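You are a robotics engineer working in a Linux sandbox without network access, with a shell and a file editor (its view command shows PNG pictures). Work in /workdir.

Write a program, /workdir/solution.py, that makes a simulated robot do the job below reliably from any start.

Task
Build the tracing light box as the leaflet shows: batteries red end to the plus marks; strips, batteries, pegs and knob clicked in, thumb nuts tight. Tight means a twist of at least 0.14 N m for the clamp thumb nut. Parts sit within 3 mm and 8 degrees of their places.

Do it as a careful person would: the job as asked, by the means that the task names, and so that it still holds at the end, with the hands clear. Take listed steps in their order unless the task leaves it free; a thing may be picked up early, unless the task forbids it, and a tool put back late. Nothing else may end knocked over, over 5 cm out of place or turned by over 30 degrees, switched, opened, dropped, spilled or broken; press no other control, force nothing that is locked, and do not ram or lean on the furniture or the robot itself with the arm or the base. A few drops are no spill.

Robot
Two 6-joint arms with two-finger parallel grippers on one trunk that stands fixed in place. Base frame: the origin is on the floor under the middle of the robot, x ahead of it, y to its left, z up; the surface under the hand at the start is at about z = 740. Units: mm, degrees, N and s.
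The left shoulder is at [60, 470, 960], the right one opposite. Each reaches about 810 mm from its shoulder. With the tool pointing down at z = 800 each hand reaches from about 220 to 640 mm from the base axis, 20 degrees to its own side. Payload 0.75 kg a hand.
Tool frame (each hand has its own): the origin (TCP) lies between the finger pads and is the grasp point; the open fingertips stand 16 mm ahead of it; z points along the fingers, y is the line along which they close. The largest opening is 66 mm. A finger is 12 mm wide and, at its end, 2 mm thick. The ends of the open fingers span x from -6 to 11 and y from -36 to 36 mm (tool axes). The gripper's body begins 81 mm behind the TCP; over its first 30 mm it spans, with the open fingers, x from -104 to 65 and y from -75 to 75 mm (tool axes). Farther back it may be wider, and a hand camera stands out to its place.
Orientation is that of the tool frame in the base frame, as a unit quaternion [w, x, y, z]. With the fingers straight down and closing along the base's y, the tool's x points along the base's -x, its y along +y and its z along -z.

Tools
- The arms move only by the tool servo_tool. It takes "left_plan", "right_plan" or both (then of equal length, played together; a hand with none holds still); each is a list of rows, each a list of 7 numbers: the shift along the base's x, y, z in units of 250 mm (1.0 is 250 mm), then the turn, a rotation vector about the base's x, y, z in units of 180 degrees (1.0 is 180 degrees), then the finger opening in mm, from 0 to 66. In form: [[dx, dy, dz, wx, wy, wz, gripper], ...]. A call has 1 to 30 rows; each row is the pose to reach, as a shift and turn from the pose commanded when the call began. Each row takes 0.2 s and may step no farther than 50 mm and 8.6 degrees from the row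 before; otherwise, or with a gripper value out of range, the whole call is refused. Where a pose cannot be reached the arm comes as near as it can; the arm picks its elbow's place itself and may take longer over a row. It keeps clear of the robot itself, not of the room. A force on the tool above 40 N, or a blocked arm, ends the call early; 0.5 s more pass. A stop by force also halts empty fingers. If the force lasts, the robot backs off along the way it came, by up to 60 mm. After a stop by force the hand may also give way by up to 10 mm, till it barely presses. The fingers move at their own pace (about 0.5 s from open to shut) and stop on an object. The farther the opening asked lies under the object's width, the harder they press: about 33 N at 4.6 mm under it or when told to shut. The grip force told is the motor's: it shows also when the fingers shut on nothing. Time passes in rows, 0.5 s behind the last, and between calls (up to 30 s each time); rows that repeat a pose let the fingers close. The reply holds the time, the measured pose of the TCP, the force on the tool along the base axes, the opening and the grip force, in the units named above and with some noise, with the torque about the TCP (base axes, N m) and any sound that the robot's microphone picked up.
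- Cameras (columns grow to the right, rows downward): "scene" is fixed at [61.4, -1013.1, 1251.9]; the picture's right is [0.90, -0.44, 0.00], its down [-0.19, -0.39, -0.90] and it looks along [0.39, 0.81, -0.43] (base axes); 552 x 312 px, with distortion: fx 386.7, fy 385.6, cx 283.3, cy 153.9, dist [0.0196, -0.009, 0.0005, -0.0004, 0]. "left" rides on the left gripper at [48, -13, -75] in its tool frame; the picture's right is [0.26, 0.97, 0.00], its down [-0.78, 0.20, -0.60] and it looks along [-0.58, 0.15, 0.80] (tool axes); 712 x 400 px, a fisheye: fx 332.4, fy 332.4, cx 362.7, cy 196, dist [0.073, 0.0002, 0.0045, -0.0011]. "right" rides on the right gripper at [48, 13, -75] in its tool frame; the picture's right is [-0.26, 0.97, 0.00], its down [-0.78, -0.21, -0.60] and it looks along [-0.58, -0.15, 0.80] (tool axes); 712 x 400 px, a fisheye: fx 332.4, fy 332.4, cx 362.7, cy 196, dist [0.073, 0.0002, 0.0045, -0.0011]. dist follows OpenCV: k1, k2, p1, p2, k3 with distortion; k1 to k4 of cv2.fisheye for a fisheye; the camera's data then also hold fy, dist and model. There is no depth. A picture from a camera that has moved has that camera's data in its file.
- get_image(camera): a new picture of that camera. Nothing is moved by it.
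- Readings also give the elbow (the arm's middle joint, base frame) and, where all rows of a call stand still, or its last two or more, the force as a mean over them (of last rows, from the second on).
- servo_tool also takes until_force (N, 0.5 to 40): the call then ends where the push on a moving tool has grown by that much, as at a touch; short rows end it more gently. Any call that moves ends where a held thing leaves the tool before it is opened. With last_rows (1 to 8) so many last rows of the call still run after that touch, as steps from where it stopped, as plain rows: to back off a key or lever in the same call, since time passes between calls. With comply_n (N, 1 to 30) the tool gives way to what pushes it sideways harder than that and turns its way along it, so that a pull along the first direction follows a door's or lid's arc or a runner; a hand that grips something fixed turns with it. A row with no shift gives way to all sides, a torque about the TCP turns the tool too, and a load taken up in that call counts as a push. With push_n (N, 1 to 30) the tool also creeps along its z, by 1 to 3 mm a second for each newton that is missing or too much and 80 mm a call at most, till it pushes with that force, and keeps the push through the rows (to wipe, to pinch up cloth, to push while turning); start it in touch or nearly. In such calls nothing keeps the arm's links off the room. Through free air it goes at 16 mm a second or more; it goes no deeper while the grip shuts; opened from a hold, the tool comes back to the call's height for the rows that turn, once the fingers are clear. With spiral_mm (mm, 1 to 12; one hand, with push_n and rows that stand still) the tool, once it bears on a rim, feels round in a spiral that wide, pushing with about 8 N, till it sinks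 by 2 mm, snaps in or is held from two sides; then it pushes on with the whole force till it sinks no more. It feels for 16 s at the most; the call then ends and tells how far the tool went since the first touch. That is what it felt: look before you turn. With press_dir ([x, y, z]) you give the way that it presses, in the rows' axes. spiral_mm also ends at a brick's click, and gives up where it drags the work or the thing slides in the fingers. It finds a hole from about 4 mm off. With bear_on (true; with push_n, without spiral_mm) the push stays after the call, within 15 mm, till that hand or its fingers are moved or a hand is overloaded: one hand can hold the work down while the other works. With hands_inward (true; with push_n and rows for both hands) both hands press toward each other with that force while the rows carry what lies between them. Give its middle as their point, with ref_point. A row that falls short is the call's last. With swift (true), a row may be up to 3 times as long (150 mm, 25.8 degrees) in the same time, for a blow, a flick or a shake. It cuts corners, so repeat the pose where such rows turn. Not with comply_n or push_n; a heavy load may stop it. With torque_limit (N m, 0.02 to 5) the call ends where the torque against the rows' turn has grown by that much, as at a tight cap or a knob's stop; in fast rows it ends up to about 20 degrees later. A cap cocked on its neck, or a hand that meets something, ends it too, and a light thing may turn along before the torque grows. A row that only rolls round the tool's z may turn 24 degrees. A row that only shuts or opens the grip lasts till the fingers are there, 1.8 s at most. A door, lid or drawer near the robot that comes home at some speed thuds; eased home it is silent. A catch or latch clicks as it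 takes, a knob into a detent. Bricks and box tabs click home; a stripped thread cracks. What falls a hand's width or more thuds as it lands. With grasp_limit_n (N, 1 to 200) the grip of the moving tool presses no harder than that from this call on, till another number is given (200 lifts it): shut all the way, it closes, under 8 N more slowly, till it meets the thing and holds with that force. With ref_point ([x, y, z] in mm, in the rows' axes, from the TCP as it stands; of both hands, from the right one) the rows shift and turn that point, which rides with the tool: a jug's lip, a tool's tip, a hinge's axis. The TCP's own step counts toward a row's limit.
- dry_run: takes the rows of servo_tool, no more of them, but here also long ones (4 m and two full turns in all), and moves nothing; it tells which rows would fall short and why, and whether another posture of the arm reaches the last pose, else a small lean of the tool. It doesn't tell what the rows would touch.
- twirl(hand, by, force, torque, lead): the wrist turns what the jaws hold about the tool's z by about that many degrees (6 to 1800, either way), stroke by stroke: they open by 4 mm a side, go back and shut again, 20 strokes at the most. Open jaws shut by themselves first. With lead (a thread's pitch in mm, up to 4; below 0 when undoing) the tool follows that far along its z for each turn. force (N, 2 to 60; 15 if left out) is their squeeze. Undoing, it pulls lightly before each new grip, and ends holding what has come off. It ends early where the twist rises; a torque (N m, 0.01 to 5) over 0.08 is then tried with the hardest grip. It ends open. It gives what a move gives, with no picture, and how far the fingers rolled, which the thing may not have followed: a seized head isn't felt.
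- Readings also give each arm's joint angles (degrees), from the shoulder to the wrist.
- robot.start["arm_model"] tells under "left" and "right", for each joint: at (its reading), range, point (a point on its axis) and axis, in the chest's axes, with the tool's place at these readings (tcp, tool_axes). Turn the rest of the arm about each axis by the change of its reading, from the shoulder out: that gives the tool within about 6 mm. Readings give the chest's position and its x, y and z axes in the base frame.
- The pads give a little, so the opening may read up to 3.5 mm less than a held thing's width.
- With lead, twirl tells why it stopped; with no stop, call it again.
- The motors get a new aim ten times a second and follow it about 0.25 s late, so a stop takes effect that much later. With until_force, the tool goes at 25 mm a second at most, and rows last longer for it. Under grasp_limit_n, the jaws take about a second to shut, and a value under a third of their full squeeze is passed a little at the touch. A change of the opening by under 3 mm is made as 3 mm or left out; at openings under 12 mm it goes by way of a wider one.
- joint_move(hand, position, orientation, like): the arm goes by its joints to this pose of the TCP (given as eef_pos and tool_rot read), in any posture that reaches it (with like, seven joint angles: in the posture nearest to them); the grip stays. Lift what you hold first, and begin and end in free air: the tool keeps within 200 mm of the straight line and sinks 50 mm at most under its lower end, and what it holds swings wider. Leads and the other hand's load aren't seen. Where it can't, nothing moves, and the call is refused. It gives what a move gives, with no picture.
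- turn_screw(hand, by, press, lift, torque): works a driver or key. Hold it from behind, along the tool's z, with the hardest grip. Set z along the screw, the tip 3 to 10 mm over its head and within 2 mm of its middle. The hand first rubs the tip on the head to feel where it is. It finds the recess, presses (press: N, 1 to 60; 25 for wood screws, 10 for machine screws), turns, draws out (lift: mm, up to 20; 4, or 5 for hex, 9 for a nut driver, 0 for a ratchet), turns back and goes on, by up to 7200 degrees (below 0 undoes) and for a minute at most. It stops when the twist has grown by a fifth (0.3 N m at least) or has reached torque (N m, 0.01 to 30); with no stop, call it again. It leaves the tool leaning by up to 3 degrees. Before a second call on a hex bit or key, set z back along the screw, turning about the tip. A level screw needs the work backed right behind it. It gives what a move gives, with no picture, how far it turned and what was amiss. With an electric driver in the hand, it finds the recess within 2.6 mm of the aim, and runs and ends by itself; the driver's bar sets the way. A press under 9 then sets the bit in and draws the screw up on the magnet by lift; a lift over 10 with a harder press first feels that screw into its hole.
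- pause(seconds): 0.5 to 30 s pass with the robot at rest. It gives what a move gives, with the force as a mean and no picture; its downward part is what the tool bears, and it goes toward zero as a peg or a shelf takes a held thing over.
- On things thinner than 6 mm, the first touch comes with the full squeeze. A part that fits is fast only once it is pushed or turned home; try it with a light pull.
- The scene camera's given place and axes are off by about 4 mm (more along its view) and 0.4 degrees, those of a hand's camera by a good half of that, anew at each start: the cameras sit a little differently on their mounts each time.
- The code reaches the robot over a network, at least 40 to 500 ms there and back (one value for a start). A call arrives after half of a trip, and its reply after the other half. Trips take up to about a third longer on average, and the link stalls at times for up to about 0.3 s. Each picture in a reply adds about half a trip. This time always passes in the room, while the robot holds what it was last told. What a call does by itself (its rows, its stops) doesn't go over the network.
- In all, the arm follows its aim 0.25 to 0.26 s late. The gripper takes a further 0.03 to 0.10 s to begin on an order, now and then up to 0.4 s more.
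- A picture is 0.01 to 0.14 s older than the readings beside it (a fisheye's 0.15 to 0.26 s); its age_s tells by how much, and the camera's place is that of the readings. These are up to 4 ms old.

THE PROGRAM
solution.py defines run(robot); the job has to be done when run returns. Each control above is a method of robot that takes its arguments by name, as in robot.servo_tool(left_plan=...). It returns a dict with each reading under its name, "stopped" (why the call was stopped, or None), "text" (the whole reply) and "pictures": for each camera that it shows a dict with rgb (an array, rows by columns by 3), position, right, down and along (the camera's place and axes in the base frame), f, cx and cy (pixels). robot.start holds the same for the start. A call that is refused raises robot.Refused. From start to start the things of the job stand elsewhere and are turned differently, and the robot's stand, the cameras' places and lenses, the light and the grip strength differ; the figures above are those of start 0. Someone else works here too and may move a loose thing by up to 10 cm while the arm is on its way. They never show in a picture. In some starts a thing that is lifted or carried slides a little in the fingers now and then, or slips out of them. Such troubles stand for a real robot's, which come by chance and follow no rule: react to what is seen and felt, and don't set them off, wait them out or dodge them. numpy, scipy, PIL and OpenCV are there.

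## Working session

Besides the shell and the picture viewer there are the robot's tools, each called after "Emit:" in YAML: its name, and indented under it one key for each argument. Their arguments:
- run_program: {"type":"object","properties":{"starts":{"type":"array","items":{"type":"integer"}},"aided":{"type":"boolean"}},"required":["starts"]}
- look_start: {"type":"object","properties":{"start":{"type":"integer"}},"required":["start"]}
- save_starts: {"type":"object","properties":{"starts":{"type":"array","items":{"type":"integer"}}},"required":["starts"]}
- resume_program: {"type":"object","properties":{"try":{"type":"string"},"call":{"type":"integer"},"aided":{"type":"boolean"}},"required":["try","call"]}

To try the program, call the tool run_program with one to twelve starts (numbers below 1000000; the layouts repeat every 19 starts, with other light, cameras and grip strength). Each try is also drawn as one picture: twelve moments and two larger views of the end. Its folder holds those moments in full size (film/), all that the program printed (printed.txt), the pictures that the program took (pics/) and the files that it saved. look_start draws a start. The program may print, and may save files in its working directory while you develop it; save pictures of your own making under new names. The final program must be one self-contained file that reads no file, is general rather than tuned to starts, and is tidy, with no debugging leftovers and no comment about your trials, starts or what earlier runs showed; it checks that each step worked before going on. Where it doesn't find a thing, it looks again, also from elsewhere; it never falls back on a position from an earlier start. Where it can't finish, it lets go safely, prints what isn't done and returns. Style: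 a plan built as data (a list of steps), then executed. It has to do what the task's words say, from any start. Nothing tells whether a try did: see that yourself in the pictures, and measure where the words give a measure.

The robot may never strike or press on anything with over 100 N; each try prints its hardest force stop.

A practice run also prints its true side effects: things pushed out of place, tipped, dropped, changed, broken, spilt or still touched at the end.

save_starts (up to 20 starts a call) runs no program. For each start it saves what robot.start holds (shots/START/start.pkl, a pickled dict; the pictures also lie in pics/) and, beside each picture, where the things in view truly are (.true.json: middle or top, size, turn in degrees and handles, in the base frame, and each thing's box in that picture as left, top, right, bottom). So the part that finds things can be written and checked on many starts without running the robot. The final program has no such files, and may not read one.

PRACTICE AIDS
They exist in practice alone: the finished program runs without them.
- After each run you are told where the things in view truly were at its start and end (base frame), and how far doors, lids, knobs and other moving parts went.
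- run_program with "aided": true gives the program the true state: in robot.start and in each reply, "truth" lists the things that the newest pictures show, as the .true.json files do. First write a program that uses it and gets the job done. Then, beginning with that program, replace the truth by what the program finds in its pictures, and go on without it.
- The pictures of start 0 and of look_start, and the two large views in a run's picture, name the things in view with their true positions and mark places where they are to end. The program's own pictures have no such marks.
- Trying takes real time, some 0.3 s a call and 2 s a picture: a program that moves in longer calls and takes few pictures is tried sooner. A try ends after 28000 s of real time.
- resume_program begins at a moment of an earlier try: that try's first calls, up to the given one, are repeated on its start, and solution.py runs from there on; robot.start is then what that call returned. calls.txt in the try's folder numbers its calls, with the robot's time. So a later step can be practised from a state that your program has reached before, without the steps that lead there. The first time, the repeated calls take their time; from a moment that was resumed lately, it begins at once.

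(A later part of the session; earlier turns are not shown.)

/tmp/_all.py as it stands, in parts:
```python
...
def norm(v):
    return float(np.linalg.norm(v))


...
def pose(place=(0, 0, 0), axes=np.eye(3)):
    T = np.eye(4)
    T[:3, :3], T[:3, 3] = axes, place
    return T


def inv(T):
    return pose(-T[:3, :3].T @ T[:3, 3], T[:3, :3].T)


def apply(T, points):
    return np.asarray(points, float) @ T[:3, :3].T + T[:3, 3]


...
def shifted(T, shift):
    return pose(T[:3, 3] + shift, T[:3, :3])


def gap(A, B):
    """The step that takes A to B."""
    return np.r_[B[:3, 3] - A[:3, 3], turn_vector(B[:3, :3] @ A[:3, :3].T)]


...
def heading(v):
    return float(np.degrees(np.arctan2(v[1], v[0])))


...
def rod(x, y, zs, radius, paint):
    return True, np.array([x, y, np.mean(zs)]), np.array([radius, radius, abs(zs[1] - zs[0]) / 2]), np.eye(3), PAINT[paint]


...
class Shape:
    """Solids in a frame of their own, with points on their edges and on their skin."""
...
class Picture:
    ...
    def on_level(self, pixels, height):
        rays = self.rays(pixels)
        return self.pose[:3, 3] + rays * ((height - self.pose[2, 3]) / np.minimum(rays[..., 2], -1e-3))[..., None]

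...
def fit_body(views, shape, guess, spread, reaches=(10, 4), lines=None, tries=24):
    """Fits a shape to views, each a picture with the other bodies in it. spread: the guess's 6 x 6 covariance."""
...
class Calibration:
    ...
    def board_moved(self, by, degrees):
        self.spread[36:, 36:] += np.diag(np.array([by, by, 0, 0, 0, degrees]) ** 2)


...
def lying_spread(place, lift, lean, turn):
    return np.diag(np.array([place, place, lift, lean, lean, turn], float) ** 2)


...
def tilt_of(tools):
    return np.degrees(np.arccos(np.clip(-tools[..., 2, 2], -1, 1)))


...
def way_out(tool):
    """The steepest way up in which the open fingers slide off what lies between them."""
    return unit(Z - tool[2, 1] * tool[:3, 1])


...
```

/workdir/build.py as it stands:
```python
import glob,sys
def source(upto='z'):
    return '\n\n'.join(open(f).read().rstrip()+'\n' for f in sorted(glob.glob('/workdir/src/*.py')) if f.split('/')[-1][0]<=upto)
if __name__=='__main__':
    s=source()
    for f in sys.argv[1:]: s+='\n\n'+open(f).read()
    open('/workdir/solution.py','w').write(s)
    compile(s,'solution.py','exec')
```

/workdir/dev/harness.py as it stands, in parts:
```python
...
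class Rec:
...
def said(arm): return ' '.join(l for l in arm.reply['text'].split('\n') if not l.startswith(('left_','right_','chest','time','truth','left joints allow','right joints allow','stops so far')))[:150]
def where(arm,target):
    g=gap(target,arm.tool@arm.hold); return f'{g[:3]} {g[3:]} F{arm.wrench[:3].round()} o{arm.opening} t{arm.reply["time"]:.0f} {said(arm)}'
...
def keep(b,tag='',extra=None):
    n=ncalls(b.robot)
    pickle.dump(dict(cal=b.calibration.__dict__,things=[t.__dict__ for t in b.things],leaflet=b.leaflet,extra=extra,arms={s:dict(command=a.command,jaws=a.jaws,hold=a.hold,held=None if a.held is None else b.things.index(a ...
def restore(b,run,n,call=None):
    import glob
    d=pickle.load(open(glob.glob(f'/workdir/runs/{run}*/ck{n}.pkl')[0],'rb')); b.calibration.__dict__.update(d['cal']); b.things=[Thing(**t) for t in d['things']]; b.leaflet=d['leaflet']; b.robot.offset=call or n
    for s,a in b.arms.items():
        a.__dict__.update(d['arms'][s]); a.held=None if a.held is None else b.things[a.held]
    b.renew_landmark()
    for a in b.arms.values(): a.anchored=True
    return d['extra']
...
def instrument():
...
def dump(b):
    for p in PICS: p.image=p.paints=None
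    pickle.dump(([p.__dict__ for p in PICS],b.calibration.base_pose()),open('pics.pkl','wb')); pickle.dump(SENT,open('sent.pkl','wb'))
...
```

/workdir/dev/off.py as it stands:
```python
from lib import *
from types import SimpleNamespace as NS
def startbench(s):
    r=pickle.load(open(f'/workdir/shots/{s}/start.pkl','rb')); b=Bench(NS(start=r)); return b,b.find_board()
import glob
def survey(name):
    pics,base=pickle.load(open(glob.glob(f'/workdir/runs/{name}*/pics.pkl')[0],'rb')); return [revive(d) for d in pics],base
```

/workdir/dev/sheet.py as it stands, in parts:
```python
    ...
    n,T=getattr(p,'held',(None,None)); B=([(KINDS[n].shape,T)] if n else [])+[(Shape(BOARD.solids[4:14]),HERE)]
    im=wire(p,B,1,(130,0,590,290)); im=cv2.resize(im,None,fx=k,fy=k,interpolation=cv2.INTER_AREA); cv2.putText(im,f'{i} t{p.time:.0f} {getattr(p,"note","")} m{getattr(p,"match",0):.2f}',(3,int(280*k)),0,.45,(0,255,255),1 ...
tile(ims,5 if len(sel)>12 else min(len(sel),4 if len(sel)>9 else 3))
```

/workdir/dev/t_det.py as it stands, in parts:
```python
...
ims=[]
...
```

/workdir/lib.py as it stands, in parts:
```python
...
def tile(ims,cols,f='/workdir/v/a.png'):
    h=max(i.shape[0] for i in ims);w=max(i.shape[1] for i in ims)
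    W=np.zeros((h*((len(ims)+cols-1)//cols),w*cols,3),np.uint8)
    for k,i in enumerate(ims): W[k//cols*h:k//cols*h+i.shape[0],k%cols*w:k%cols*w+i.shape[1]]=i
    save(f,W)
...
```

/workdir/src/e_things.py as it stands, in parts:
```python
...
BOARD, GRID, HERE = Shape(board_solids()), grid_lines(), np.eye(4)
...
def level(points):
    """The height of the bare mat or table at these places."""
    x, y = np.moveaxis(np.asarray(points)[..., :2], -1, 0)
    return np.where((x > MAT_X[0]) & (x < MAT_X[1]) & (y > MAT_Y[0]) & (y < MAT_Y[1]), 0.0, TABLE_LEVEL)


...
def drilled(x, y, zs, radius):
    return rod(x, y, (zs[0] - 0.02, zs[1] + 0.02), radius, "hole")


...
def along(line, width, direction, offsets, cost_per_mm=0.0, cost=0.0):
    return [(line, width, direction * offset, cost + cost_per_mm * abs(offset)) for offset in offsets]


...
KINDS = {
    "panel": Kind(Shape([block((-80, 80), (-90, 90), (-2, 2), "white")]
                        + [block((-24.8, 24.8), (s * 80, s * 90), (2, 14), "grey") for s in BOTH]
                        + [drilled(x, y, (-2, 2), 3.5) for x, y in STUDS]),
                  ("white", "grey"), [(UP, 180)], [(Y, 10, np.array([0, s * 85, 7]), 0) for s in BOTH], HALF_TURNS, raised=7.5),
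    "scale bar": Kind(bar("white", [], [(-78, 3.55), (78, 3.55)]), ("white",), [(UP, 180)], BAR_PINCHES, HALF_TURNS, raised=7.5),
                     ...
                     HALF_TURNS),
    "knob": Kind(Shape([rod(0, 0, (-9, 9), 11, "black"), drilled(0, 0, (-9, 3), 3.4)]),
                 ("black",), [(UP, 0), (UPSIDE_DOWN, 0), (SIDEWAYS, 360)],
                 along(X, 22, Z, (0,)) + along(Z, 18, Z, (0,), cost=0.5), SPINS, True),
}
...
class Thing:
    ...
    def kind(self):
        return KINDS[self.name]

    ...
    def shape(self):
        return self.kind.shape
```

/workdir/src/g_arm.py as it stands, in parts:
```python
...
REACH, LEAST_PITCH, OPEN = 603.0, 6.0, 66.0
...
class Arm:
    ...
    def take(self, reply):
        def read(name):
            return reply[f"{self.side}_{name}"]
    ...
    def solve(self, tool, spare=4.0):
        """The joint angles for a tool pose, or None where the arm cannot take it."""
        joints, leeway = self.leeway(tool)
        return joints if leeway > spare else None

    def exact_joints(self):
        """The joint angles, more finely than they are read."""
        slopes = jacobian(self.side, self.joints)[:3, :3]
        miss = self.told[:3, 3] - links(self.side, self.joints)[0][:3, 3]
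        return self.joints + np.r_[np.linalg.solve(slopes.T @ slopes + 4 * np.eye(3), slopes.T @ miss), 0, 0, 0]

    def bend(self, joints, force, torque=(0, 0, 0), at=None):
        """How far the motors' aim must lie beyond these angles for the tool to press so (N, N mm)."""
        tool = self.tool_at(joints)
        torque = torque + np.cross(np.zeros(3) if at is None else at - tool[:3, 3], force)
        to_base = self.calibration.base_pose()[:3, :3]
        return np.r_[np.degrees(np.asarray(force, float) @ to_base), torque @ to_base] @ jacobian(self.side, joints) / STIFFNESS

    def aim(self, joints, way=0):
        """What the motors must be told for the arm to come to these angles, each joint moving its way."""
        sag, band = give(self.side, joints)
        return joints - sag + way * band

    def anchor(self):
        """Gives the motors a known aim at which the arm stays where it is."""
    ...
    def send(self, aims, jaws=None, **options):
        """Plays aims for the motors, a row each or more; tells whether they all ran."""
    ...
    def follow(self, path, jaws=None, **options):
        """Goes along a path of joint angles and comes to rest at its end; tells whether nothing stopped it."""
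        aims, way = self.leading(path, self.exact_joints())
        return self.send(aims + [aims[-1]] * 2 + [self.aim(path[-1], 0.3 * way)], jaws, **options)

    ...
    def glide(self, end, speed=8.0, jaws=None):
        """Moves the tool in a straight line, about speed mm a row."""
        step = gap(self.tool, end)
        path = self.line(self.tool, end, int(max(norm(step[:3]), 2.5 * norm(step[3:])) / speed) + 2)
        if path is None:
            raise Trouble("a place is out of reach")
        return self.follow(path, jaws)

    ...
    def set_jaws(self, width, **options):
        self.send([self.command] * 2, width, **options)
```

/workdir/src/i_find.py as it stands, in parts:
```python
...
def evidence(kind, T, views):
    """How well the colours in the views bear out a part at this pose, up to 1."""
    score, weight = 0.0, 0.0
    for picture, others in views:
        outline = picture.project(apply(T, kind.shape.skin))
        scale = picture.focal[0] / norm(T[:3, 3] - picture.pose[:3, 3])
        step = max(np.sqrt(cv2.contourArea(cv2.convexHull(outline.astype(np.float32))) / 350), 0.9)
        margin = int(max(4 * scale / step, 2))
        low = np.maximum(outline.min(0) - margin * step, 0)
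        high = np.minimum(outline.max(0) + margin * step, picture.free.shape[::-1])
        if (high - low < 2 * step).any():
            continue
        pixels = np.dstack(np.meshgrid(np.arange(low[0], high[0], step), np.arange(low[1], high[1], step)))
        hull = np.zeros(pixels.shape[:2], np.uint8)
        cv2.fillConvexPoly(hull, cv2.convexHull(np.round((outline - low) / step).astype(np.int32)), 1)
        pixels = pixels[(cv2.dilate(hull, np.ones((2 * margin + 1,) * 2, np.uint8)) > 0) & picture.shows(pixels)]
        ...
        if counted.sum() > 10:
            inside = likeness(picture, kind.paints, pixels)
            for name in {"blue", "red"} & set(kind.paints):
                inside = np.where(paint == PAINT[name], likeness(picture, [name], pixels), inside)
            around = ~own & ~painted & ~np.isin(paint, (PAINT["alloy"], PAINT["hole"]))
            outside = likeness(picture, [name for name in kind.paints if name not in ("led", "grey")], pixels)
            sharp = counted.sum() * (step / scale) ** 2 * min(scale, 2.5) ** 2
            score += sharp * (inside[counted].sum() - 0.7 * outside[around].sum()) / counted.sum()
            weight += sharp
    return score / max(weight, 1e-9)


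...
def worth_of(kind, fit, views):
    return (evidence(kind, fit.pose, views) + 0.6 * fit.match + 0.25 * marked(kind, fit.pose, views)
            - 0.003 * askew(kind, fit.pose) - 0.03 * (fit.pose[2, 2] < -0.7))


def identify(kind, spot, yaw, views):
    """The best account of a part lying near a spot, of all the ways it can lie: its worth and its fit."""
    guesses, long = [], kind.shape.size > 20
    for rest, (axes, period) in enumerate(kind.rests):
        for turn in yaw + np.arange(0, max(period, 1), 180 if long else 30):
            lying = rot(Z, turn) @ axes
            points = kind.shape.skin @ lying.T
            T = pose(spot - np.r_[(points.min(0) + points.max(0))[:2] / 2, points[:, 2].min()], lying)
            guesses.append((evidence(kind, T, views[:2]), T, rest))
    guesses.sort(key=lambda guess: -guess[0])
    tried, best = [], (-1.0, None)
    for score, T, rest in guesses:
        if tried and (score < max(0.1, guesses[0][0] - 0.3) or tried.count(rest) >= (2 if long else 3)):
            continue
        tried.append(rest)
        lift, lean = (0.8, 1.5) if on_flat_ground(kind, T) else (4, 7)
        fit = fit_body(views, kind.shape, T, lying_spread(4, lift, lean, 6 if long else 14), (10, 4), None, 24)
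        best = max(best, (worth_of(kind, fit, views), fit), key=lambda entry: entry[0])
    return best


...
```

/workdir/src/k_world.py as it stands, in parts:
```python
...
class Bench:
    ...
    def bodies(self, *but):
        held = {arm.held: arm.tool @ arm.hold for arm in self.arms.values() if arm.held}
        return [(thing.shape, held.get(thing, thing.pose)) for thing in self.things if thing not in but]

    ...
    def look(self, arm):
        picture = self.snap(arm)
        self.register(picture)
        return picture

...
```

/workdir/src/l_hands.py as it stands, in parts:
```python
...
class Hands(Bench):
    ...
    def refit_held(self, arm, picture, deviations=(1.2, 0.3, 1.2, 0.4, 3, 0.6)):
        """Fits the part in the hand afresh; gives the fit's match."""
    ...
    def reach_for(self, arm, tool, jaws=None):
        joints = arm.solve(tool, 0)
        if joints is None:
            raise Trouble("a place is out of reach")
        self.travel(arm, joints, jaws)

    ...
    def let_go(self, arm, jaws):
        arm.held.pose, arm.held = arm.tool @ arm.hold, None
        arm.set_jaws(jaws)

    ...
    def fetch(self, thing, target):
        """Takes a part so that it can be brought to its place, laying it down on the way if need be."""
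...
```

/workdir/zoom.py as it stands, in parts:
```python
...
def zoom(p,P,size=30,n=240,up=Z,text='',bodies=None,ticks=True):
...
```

Emit:
resume_program:
  try: "016_start0"
  call: 244

```text
start 0: the program ran to its end; ended at 697 s after 54 calls; force stops 0; side effects: none; picture: runs/017_start0/film.png
truly, at the start (base frame, mm): diffuser panel middle [536.0, 243.0, 762.0], turned -112.0 degrees; peg bar middle [385.0, 165.0, 761.0], turned -90.0 degrees; scale bar middle [325.0, 165.0, 761.0], turned -90.0 degrees; battery middle [655.0, -322.0, 747.0], turned -88.0 degrees; battery middle [606.0, -543.0, 747.0], turned -150.0 degrees; battery middle [448.0, -410.0, 756.0], turned 8.0 degrees; battery middle [369.0, -367.0, 756.0], turned 151.0 degrees; led strip middle [530.0, -285.0, 755.0], turned -90.0 degrees; led strip middle [337.0, -272.0, 755.0], turned -70.0 degrees; led strip middle [511.0, -399.0, 755.0], turned 155.0 degrees; led strip middle [598.0, -438.0, 755.0], turned -135.0 degrees; led strip middle [376.0, -533.0, 746.0], turned 178.0 degrees; clamp thumb nut middle [286.0, 34.0, 755.0], turned 92.0 degrees; clamp thumb nut middle [545.0, 77.0, 755.0], turned -93.0 degrees; clamp thumb nut middle [399.0, 16.0, 755.0], turned -85.0 degrees; clamp thumb nut middle [398.0, -118.0, 755.0], turned 130.0 degrees
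truly, at the end (base frame, mm): diffuser panel middle [506.0, -60.0, 787.0], turned -90.0 degrees; peg bar middle [575.0, -60.0, 786.0], turned -90.0 degrees; scale bar middle [450.0, -66.0, 792.0], turned 91.0 degrees; battery middle [655.0, -322.0, 747.0], turned -88.0 degrees; battery middle [606.0, -543.0, 747.0], turned -150.0 degrees; battery middle [449.0, -410.0, 756.0], turned 8.0 degrees; battery middle [370.0, -367.0, 756.0], turned 150.0 degrees; led strip middle [512.0, -399.0, 755.0], turned 155.0 degrees; led strip middle [599.0, -438.0, 755.0], turned -135.0 degrees; led strip middle [376.0, -533.0, 746.0], turned 178.0 degrees; clamp thumb nut middle [287.0, 34.0, 755.0], turned 92.0 degrees; clamp thumb nut middle [546.0, 77.0, 755.0], turned -93.0 degrees; clamp thumb nut middle [400.0, 16.0, 755.0], turned -85.0 degrees; clamp thumb nut middle [575.0, -138.0, 796.0], turned -141.0 degrees; flat peg middle [345.0, -8.0, 753.0], turned 138.0 degrees; round peg middle [294.0, 143.0, 755.0], turned 156.0 degrees
right 20 96 -30
0 True miss[ 1.3 -0.6  1.2] o32.8 t576 
1 True miss[0.8 0.2 1. ] o32.4 t582  seen[ 69.3 -78.4  50.3] 0.51
2 True miss[ 0.6 -0.1  0.7] o32.8 t588 
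3 True miss[ 0.5 -0.1  0.7] o32.8 t594  seen[ 69.5 -78.4  49.7] 0.51
4 True miss[ 1.  -0.   1.1] o32.8 t601 
5 True miss[0.3 0.3 0.5] o32.8 t608  seen[ 68.8 -78.3  48.8] 0.48
6 True miss[ 1.4 -0.3  0.7] o32.8 t615 
7 True miss[ 0.8 -0.7  1. ] o32.8 t621  seen[ 69.4 -78.4  48.2] 0.51
8 True miss[1.  0.6 0.8] o32.8 t627 
9 False miss[-0.2  0.7  1.1] o18.7 t632  az-23 [-0.8 -0.9 -1.  -0.   0.1  0.2] seen[ 69.1 -78.3  47.5] 0.49
10 False miss[-0.3 -3.2 -3.1] o18.4 t643  az61 [-6.3 -3.7 -3.3  0.1 -0.1  0. ] seen[ 68.9 -78.2  47.4] 0.50
0.1 False turned 0 lag5 0.00 [ 6.6  2.1  4.6 -0.1  0.3  0.1] 
0.15 False turned 1 lag5 0.10 [-17.6  -9.2  -1.5   0.2  -0.2   0. ] 
0.2 False turned 0 lag5 0.00 [-19.   -9.8  -3.5   0.1  -0.1   0.1] 
0.25 False turned 37 lag5 0.10 [-7.5 -4.1 -2.1  0.2 -0.   0. ] 
0.3 False turned 38 lag5 0.20 [ 5.6  3.1 -1.  -0.1  0.2  0. ] 
CK 298
```

```bash
cd /workdir && cat > dev/e10.py <<'E'
def off(a,end):
    g=gap(end,a.tool@a.hold); return '(%4.1f %4.1f %4.1f)'%(g[0],g[1],g[2])
def spiral(a,F,w=4):
    a.take(a.robot.servo_tool(**{a.side+'_plan':[[0,0,0,0,0,0,0]]*3},push_n=F,spiral_mm=w,press_dir=[0,0,-1])); s=said(a); a.anchor(); return s
def wiggle(a,tool,r=3.0):
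    u=np.arange(1,25); rad=r*np.minimum(np.minimum(u/6,1),(24-u)/10)
    a.follow(np.array([a.solve(shifted(tool,np.r_[x*np.cos(k*.9),x*np.sin(k*.9),0]),-3) for k,x in zip(u,rad)]))
def feel(b,m,entry,mode,du=(0,0,0)):
    a=m.arm
    b.reach_for(a,shifted(m.end,(entry+7)*Z)@inv(a.hold)); h0=a.hold; p=b.look(a); mt=b.refit_held(a,p); tool=shifted(m.end,np.array(du))@inv(a.hold)
    out=f'{mode} {du} fit{mt:.2f} {p.match:.2f} d{norm(gap(h0,a.hold)[:3]):.1f} {norm(gap(h0,a.hold)[3:]):.1f} '
    H=lambda:(a.tool@a.hold)[2,3]-m.end[2,3]
    a.glide(shifted(tool,(entry+2)*Z),6); a.glide(shifted(tool,(entry-3)*Z),3); out+=off(a,m.end)
    if mode=='s': t=a.reply['time']; s=spiral(a,4); out+=' spi'+off(a,m.end)+' %.0fs '%(a.reply['time']-t)+s
    else:
        for k in range(3):
            if H()>entry-3.5: wiggle(a,shifted(tool,max(H()-4,entry-6)*Z)); out+='w'+off(a,m.end)+said(a)
    print(out); return tool,H()
def run(robot):
    robot=Rec(robot); instrument(); b=Hands(robot); L,R=b.arms['left'],b.arms['right']; robot.quiet=True; restore(b,'017',298)
    try:
        for name,target,entry in [('flat peg',pose((70,-40,47.3)),6.8),('round peg',pose((70,0,47.3)),6.6),('knob',pose((-59,-135,25)),10)]:
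            t=min((t for t in b.things if t.name==name and not t.built_in),key=lambda t:norm(t.pose[:3,3])); b.calibration.board_moved(1,.2)
            m=b.fetch(t,target); a=m.arm; print(name,a.side,'tilt %.0f'%tilt_of(m.end@m.grip),m.grip[:3,3],'o',a.opening,a.reply['time']); keep(b,extra=(a.side,m.grip,m.end,m.jaws))
            for k,du in enumerate([(0,0,0),(1.5,0,0),(0,-1.5,0),(0,0,0),(0,0,0),(0,0,0)]):
                if k: a.glide(shifted(a.tool,9*Z),5)
                tool,h=feel(b,m,entry,'w',du)
                if k>=3 and h<entry-2.5: break
            q=a.exact_joints()
            for F in (6,11,16,21):
                a.send([a.aim(q)+a.bend(q,-F*Z,at=m.end[:3,3])]*3); print('  F',F,off(a,m.end),a.wrench[:3].round(),said(a))
            a.send([a.aim(a.exact_joints())]*3)
            b.let_go(a,m.jaws[1]); t.pose=m.end; t.built_in=True; a.glide(shifted(a.tool,25*way_out(a.tool))); a.set_jaws(OPEN); p=b.look(a)
            f=fit_body([(p,[(BOARD,HERE)]+b.bodies(t))],t.shape,m.end,lying_spread(.7,3,2,3),(14,6,3)); p.held=(name,f.pose); print('  seen',gap(m.end,f.pose),'%.2f'%f.match); keep(b)
    finally: dump(b)
E
python build.py dev/harness.py dev/e10.py
```

```text
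(no output)
```

Emit:
resume_program:
  try: "017_start0"
  call: 298

```text
start 0: the program ran to its end; ended at 1142 s after 178 calls; force stops 0; side effects: none; picture: runs/018_start0/film.png
truly, at the start (base frame, mm): diffuser panel middle [536.0, 243.0, 762.0], turned -112.0 degrees; peg bar middle [385.0, 165.0, 761.0], turned -90.0 degrees; scale bar middle [325.0, 165.0, 761.0], turned -90.0 degrees; battery middle [655.0, -322.0, 747.0], turned -88.0 degrees; battery middle [606.0, -543.0, 747.0], turned -150.0 degrees; battery middle [448.0, -410.0, 756.0], turned 8.0 degrees; battery middle [369.0, -367.0, 756.0], turned 151.0 degrees; led strip middle [530.0, -285.0, 755.0], turned -90.0 degrees; led strip middle [337.0, -272.0, 755.0], turned -70.0 degrees; led strip middle [511.0, -399.0, 755.0], turned 155.0 degrees; led strip middle [598.0, -438.0, 755.0], turned -135.0 degrees; led strip middle [376.0, -533.0, 746.0], turned 178.0 degrees; clamp thumb nut middle [286.0, 34.0, 755.0], turned 92.0 degrees; clamp thumb nut middle [545.0, 77.0, 755.0], turned -93.0 degrees; clamp thumb nut middle [399.0, 16.0, 755.0], turned -85.0 degrees; clamp thumb nut middle [398.0, -118.0, 755.0], turned 130.0 degrees
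truly, at the end (base frame, mm): diffuser panel middle [505.0, -59.0, 787.0], turned -90.0 degrees; peg bar middle [573.0, -59.0, 786.0], turned -90.0 degrees; scale bar middle [449.0, -65.0, 792.0], turned 91.0 degrees; battery middle [655.0, -322.0, 747.0], turned -88.0 degrees; battery middle [606.0, -543.0, 747.0], turned -150.0 degrees; battery middle [449.0, -410.0, 756.0], turned 8.0 degrees; battery middle [370.0, -367.0, 756.0], turned 150.0 degrees; led strip middle [512.0, -399.0, 755.0], turned 155.0 degrees; led strip middle [599.0, -438.0, 755.0], turned -135.0 degrees; led strip middle [376.0, -533.0, 746.0], turned 178.0 degrees; clamp thumb nut middle [287.0, 34.0, 755.0], turned 92.0 degrees; clamp thumb nut middle [400.0, 16.0, 755.0], turned -85.0 degrees; clamp thumb nut middle [574.0, -137.0, 796.0], turned -141.0 degrees; flat peg middle [572.0, -99.0, 796.0], turned 90.0 degrees; round peg middle [571.0, -61.0, 799.0], turned -162.0 degrees; flat peg middle [294.0, -33.0, 753.0], turned -4.0 degrees
flat peg right tilt 50 [11.3  0.  14.5] o 16.9 735.5
CK 317 
w (0, 0, 0) fit0.48 0.60 d0.8 0.9 ( 0.0 -0.1  7.5)w( 0.8  0.1  5.9)w( 1.4 -0.3  5.7)w( 1.5  0.2  5.6)
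w (1.5, 0, 0) fit0.45 0.61 d0.7 0.7 ( 1.4  2.1  6.5)w( 2.6 -0.1  5.7)w( 2.5 -0.1  5.4)w( 2.7  0.0  5.1)
w (0, -1.5, 0) fit0.42 0.60 d0.8 0.3 ( 0.1 -0.0  6.4)w( 1.3 -0.5  5.3)w( 1.5 -0.4  5.1)w( 0.9 -0.4  5.1)
w (0, 0, 0) fit0.54 0.58 d0.7 2.9 (-0.4  0.3  6.2)w( 0.8 -0.6  4.5)w( 2.0 -0.1  4.5)w( 1.6 -0.4  4.3)
w (0, 0, 0) fit0.60 0.59 d0.4 4.9 ( 1.0  2.1  5.7)w( 1.4 -0.2  4.6)w( 1.5  0.2  4.4)w( 0.9  0.0  4.1)
  F 6 ( 1.0 -0.1  4.1) [ 0. -1.  4.] 
  F 11 ( 0.7 -0.1  3.7) [ 2.  1. 11.] 
  F 16 (-0.2 -0.4  1.6) [ 5.  3. 16.] 
  F 21 (-0.8 -0.4  0.1) [ 8.  8. 21.] 
  seen [-0.1 -0.6  2.2  1.6 -0.8  1. ] 0.55
CK 366 
round peg right tilt 50 [  0.  -13.9   6.7] o 10.4 942.9
CK 386 
w (0, 0, 0) fit0.46 0.62 d0.9 0.8 (-0.5  0.5  4.5)w(-0.2  2.0  1.7)
w (1.5, 0, 0) fit0.57 0.61 d0.0 0.1 ( 1.1 -0.1  4.0)w( 1.7  1.5  2.3)
w (0, -1.5, 0) fit0.55 0.61 d0.0 0.1 (-0.7 -1.6  3.6)w( 0.6 -0.9  2.3)
w (0, 0, 0) fit0.54 0.61 d0.1 0.4 (-0.7  0.9  3.0)
  F 6 (-2.3 -0.9 -0.1) [5. 6. 3.] 
  F 11 (-2.4 -1.0 -0.1) [5. 4. 9.] 
  F 16 (-3.0 -1.2 -0.5) [ 5.  4. 15.] 
  F 21 (-3.8 -1.5 -1.5) [11. 11. 19.] 
  seen [-1.4 -1.  -0.5  0.9 -2.4 -0. ] 0.63
CK 417 
knob right tilt 0 [ 0.  -3.8 12. ] o 20.9 1069.0
CK 443 
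w (0, 0, 0) fit0.65 0.64 d1.7 4.1 (-1.0 -0.3  6.9)w( 0.3  0.5  4.9)
w (1.5, 0, 0) fit0.69 0.62 d0.4 0.4 ( 1.8 -0.5  6.8)w( 1.8  0.4  5.3)
w (0, -1.5, 0) fit0.70 0.61 d0.2 0.1 (-0.1 -1.1  7.5)w( 2.0 -1.2  7.3)w( 0.5  0.1  4.5)
w (0, 0, 0) fit0.59 0.62 d0.1 0.4 (-1.3 -1.2  7.5)w( 1.1  0.5  5.2)
  F 6 ( 0.6  0.5  5.0) [1. 2. 3.] 
  F 11 (-0.1 -0.3  1.8) [2. 1. 5.] 
  F 16 (-0.1 -0.3 -2.1) [3. 2. 6.] 
  F 21 (-0.1 -0.4 -2.5) [ 2.  1. 12.] 
  seen [ 0.6  0.6 -3.1  1.  -2.7 -0. ] 0.85
CK 476
```

```bash
cd /workdir && cat > dev/close.py <<'E'
from off import *
from zoom import *
import sys
ps,base=survey(sys.argv[1]); ims=[]; lo,hi=(float(a) for a in sys.argv[2:4]) if len(sys.argv)>3 else (0,1e9)
sel=[(i,p) for i,p in enumerate(ps) if lo<=p.time<=hi and hasattr(p,'held')][-40:]
n=200 if len(sel)>18 else 260
for i,p in sel:
    name,T=p.held; k=KINDS[name]; B=[(k.shape,T)]
    if name[-3:]=='peg' and T[2,3]>40: B+=[(KINDS['peg bar'].shape,pose((70,0,37.6)))]
    im=zoom(p,T[:3,3],max(48,2.4*k.shape.size),n,ticks=False,bodies=B); cv2.putText(im,f'{i} t{p.time:.0f} {getattr(p,"note","")}',(3,n-6),0,.4,(0,255,255),1); ims.append(im)
tile(ims,8 if n==200 else 6)
E
./py dev/close.py 018
```

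```text
(no output)
```

View /workdir/v/a.png

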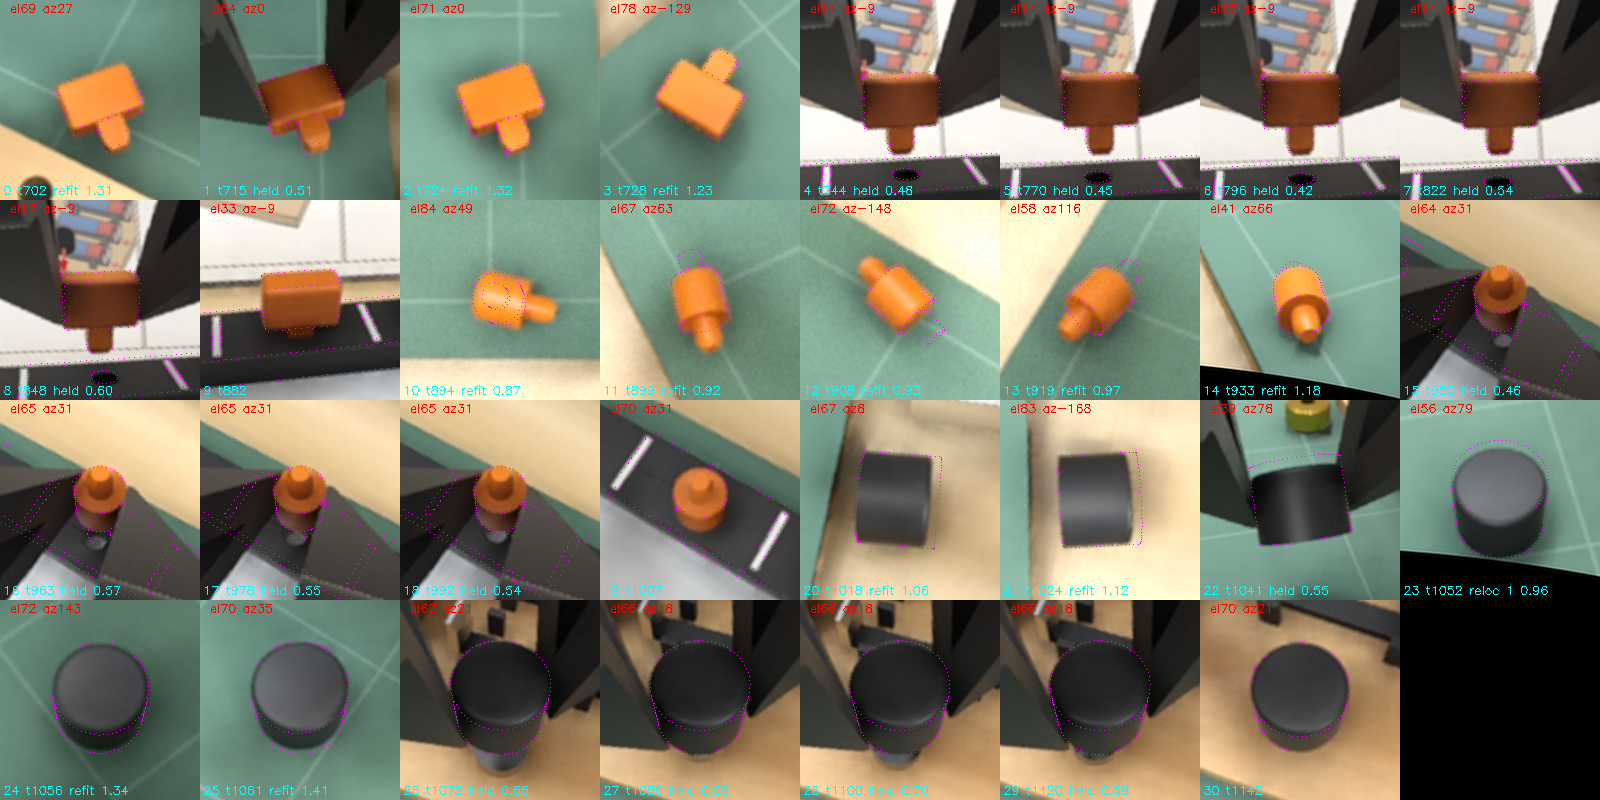

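```bash
cd /workdir && sed -i 's/^STIFFNESS = .*/STIFFNESS = np.array([3700.0, 3900.0, 3600.0, 1000.0, 1000.0, 1000.0])   # N mm for a degree/' src/g_arm.py && python - <<'E'
s=open('src/e_things.py').read()
s=s.replace('''Shape([rod(0, 0, (-9, 9), 11, "black"), drilled(0, 0, (-9, 3), 3.4)])''','''Shape([rod(0, 0, (-8, 8), 11, "black"), drilled(0, 0, (-8, 3), 3.4)])''').replace("along(Z, 18, Z, (0,), cost=0.5)","along(Z, 16, Z, (0,), cost=0.5)")
open('src/e_things.py','w').write(s)
s=open('src/i_find.py').read()
s=s.replace('''    """How well the colours in the views bear out a part at this pose, up to 1."""
    score, weight = 0.0, 0.0
''','''    """How well the colours in the views bear out a part at this pose (up to 1), and the shift that they suggest."""
    score, shift, weight = 0.0, np.zeros(3), 0.0
''')
s=s.replace("margin = int(max(4 * scale / step, 2))","margin = int(max((7 if kind.shape.size < 20 else 4) * scale / step, 2))")
s=s.replace('''            weight += sharp
    return score / max(weight, 1e-9)
''','''            share = np.where(own | around, outside, 0) + 1e-6
            middles = picture.on_level(np.array([pixels[own].mean(0), share @ pixels / share.sum()]), T[2, 3])
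            shift += sharp * (middles[1] - middles[0])
            weight += sharp
    return score / max(weight, 1e-9), shift / max(weight, 1e-9)
''')
s=s.replace("(evidence(kind, fit.pose, views) + 0.6","(evidence(kind, fit.pose, views)[0] + 0.6")
s=s.replace('''            guesses.append((evidence(kind, T, views[:2]), T, rest))
''','''            score, shift = evidence(kind, T, views[:2])
            guess = score, T, rest
            if not long:
                guess = max(guess, (evidence(kind, shifted(T, shift), views[:2])[0], shifted(T, shift), rest), key=lambda g: g[0])
            guesses.append(guess)
''').replace("lying_spread(4, lift, lean, 6 if long else 14), (10, 4), None, 24)","lying_spread(4 if long else 2, lift, lean, 6 if long else 12), (10, 4), None, 24)")
open('src/i_find.py','w').write(s)
E
cat > /tmp/a.py <<'E'
from off import *
from zoom import *
ps,base=survey('018'); ims=[]
for i in (0,10,11,12,13,14,20,21,23,24):
    p=ps[i]; n,T=p.held; k=KINDS[n]; v=[(p,[(BOARD,HERE)])]; P=apply(T,k.shape.skin); t0=time.time()
    w,f=identify(k,np.r_[(P.min(0)+P.max(0))[:2]/2,level(T[:3,3])],heading(T[:,0]),v); print(i,n,'%.2f ev %.2f m %.2f'%(w,evidence(k,f.pose,v)[0],f.match),f.pose[:3,3],f.pose[:3,2],'%.1fs'%(time.time()-t0))
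    ims.append(zoom(p,T[:3,3],40,300,bodies=[(k.shape,f.pose)]))
tile(ims,5)
E
./py /tmp/a.py; cat dev/t_det.py | head -30
```

```text
0 flat peg 1.28 ev 0.96 m 0.54 [-157.69   54.54    3.18] [0.67 0.74 0.01] 0.3s
10 round peg 1.27 ev 0.92 m 0.58 [-210.31  206.23    5.95] [0.25 0.97 0.01] 0.1s
11 round peg 1.26 ev 0.94 m 0.54 [-210.13  206.23    5.29] [ 0.25  0.97 -0.01] 0.1s
12 round peg 1.25 ev 0.94 m 0.52 [-210.63  205.97    5.53] [ 0.24  0.97 -0.01] 0.1s
13 round peg 1.24 ev 0.93 m 0.53 [-210.56  206.11    5.52] [ 0.26  0.96 -0.02] 0.1s
14 round peg 1.21 ev 0.89 m 0.56 [-210.38  206.75    5.15] [ 0.27  0.96 -0.06] 0.1s
20 knob 1.27 ev 0.81 m 0.77 [-162.37 -426.32    1.21] [-0.06  1.    0.  ] 0.1s
21 knob 1.33 ev 0.82 m 0.85 [-162.97 -426.04    0.82] [-0.06  1.    0.02] 0.1s
23 knob 1.24 ev 0.68 m 0.93 [-130.43  -29.52    7.62] [-0.01 -0.01  1.  ] 0.2s
24 knob 1.40 ev 0.86 m 0.91 [-130.13  -29.03    7.89] [ 0.01 -0.01  1.  ] 0.2s
from off import *
from zoom import zoom
from tt3 import truth
import sys
ims=[]
for name in sys.argv[1:]:
    ps,base=survey(name); s=int(name.split('start')[1]); tr=truth(s%19); t0=time.time()
    bodies=[(BOARD,HERE)]; H=height_map(bodies); Lf=find_leaflet(ps); allowed=np.ones(H.shape,bool)
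    if Lf is not None:
        d=(MAP-Lf[:2,3])@rot(Z,heading(Lf[:3,0]))[:2,:2]; allowed=~((d[...,0]>-4)&(np.abs(d[...,1])<212+.5*d[...,0])); print(name,'leaflet',Lf[:3,3],round(heading(Lf[:3,0])),'%.1fs'%(time.time()-t0))
    for w in ({'panel':1},{'scale bar':1},{'peg bar':1},{'battery':4},{'strip':5},{'nut':4},{'flat peg':2,'round peg':1},{'knob':1}):
        t0=time.time(); f=search(w,ps,bodies,H,allowed); out=f'{list(w)[0][:5]} {time.time()-t0:.1f}s'
        for t in f:
            bodies.append((t.shape,t.pose)); c=t.pose[:3,3]
            d=min([np.array(kk[1:])-c for kk in tr if t.name in kk[0]] or [np.zeros(3)],key=norm)
            out+=f' | {t.worth:.2f} e{norm(d):.0f} t{angle(t.pose[:3,2],Z):.0f}'+(f' {c.round().astype(int)}' if norm(d)>7 else '')
            if 'peg' in t.name[-3:] or t.name=='knob' or norm(d)>7 or t.worth<.9:
                v=best_views(ps,c,t.shape.size,[])[0][0]; ims.append(zoom(v,c,t.shape.size*2.6,130,bodies=[(t.shape,t.pose)],ticks=False))
        print(out+(' MISSING' if len(f)<sum(w.values()) else ''))
tile(ims,10)
```

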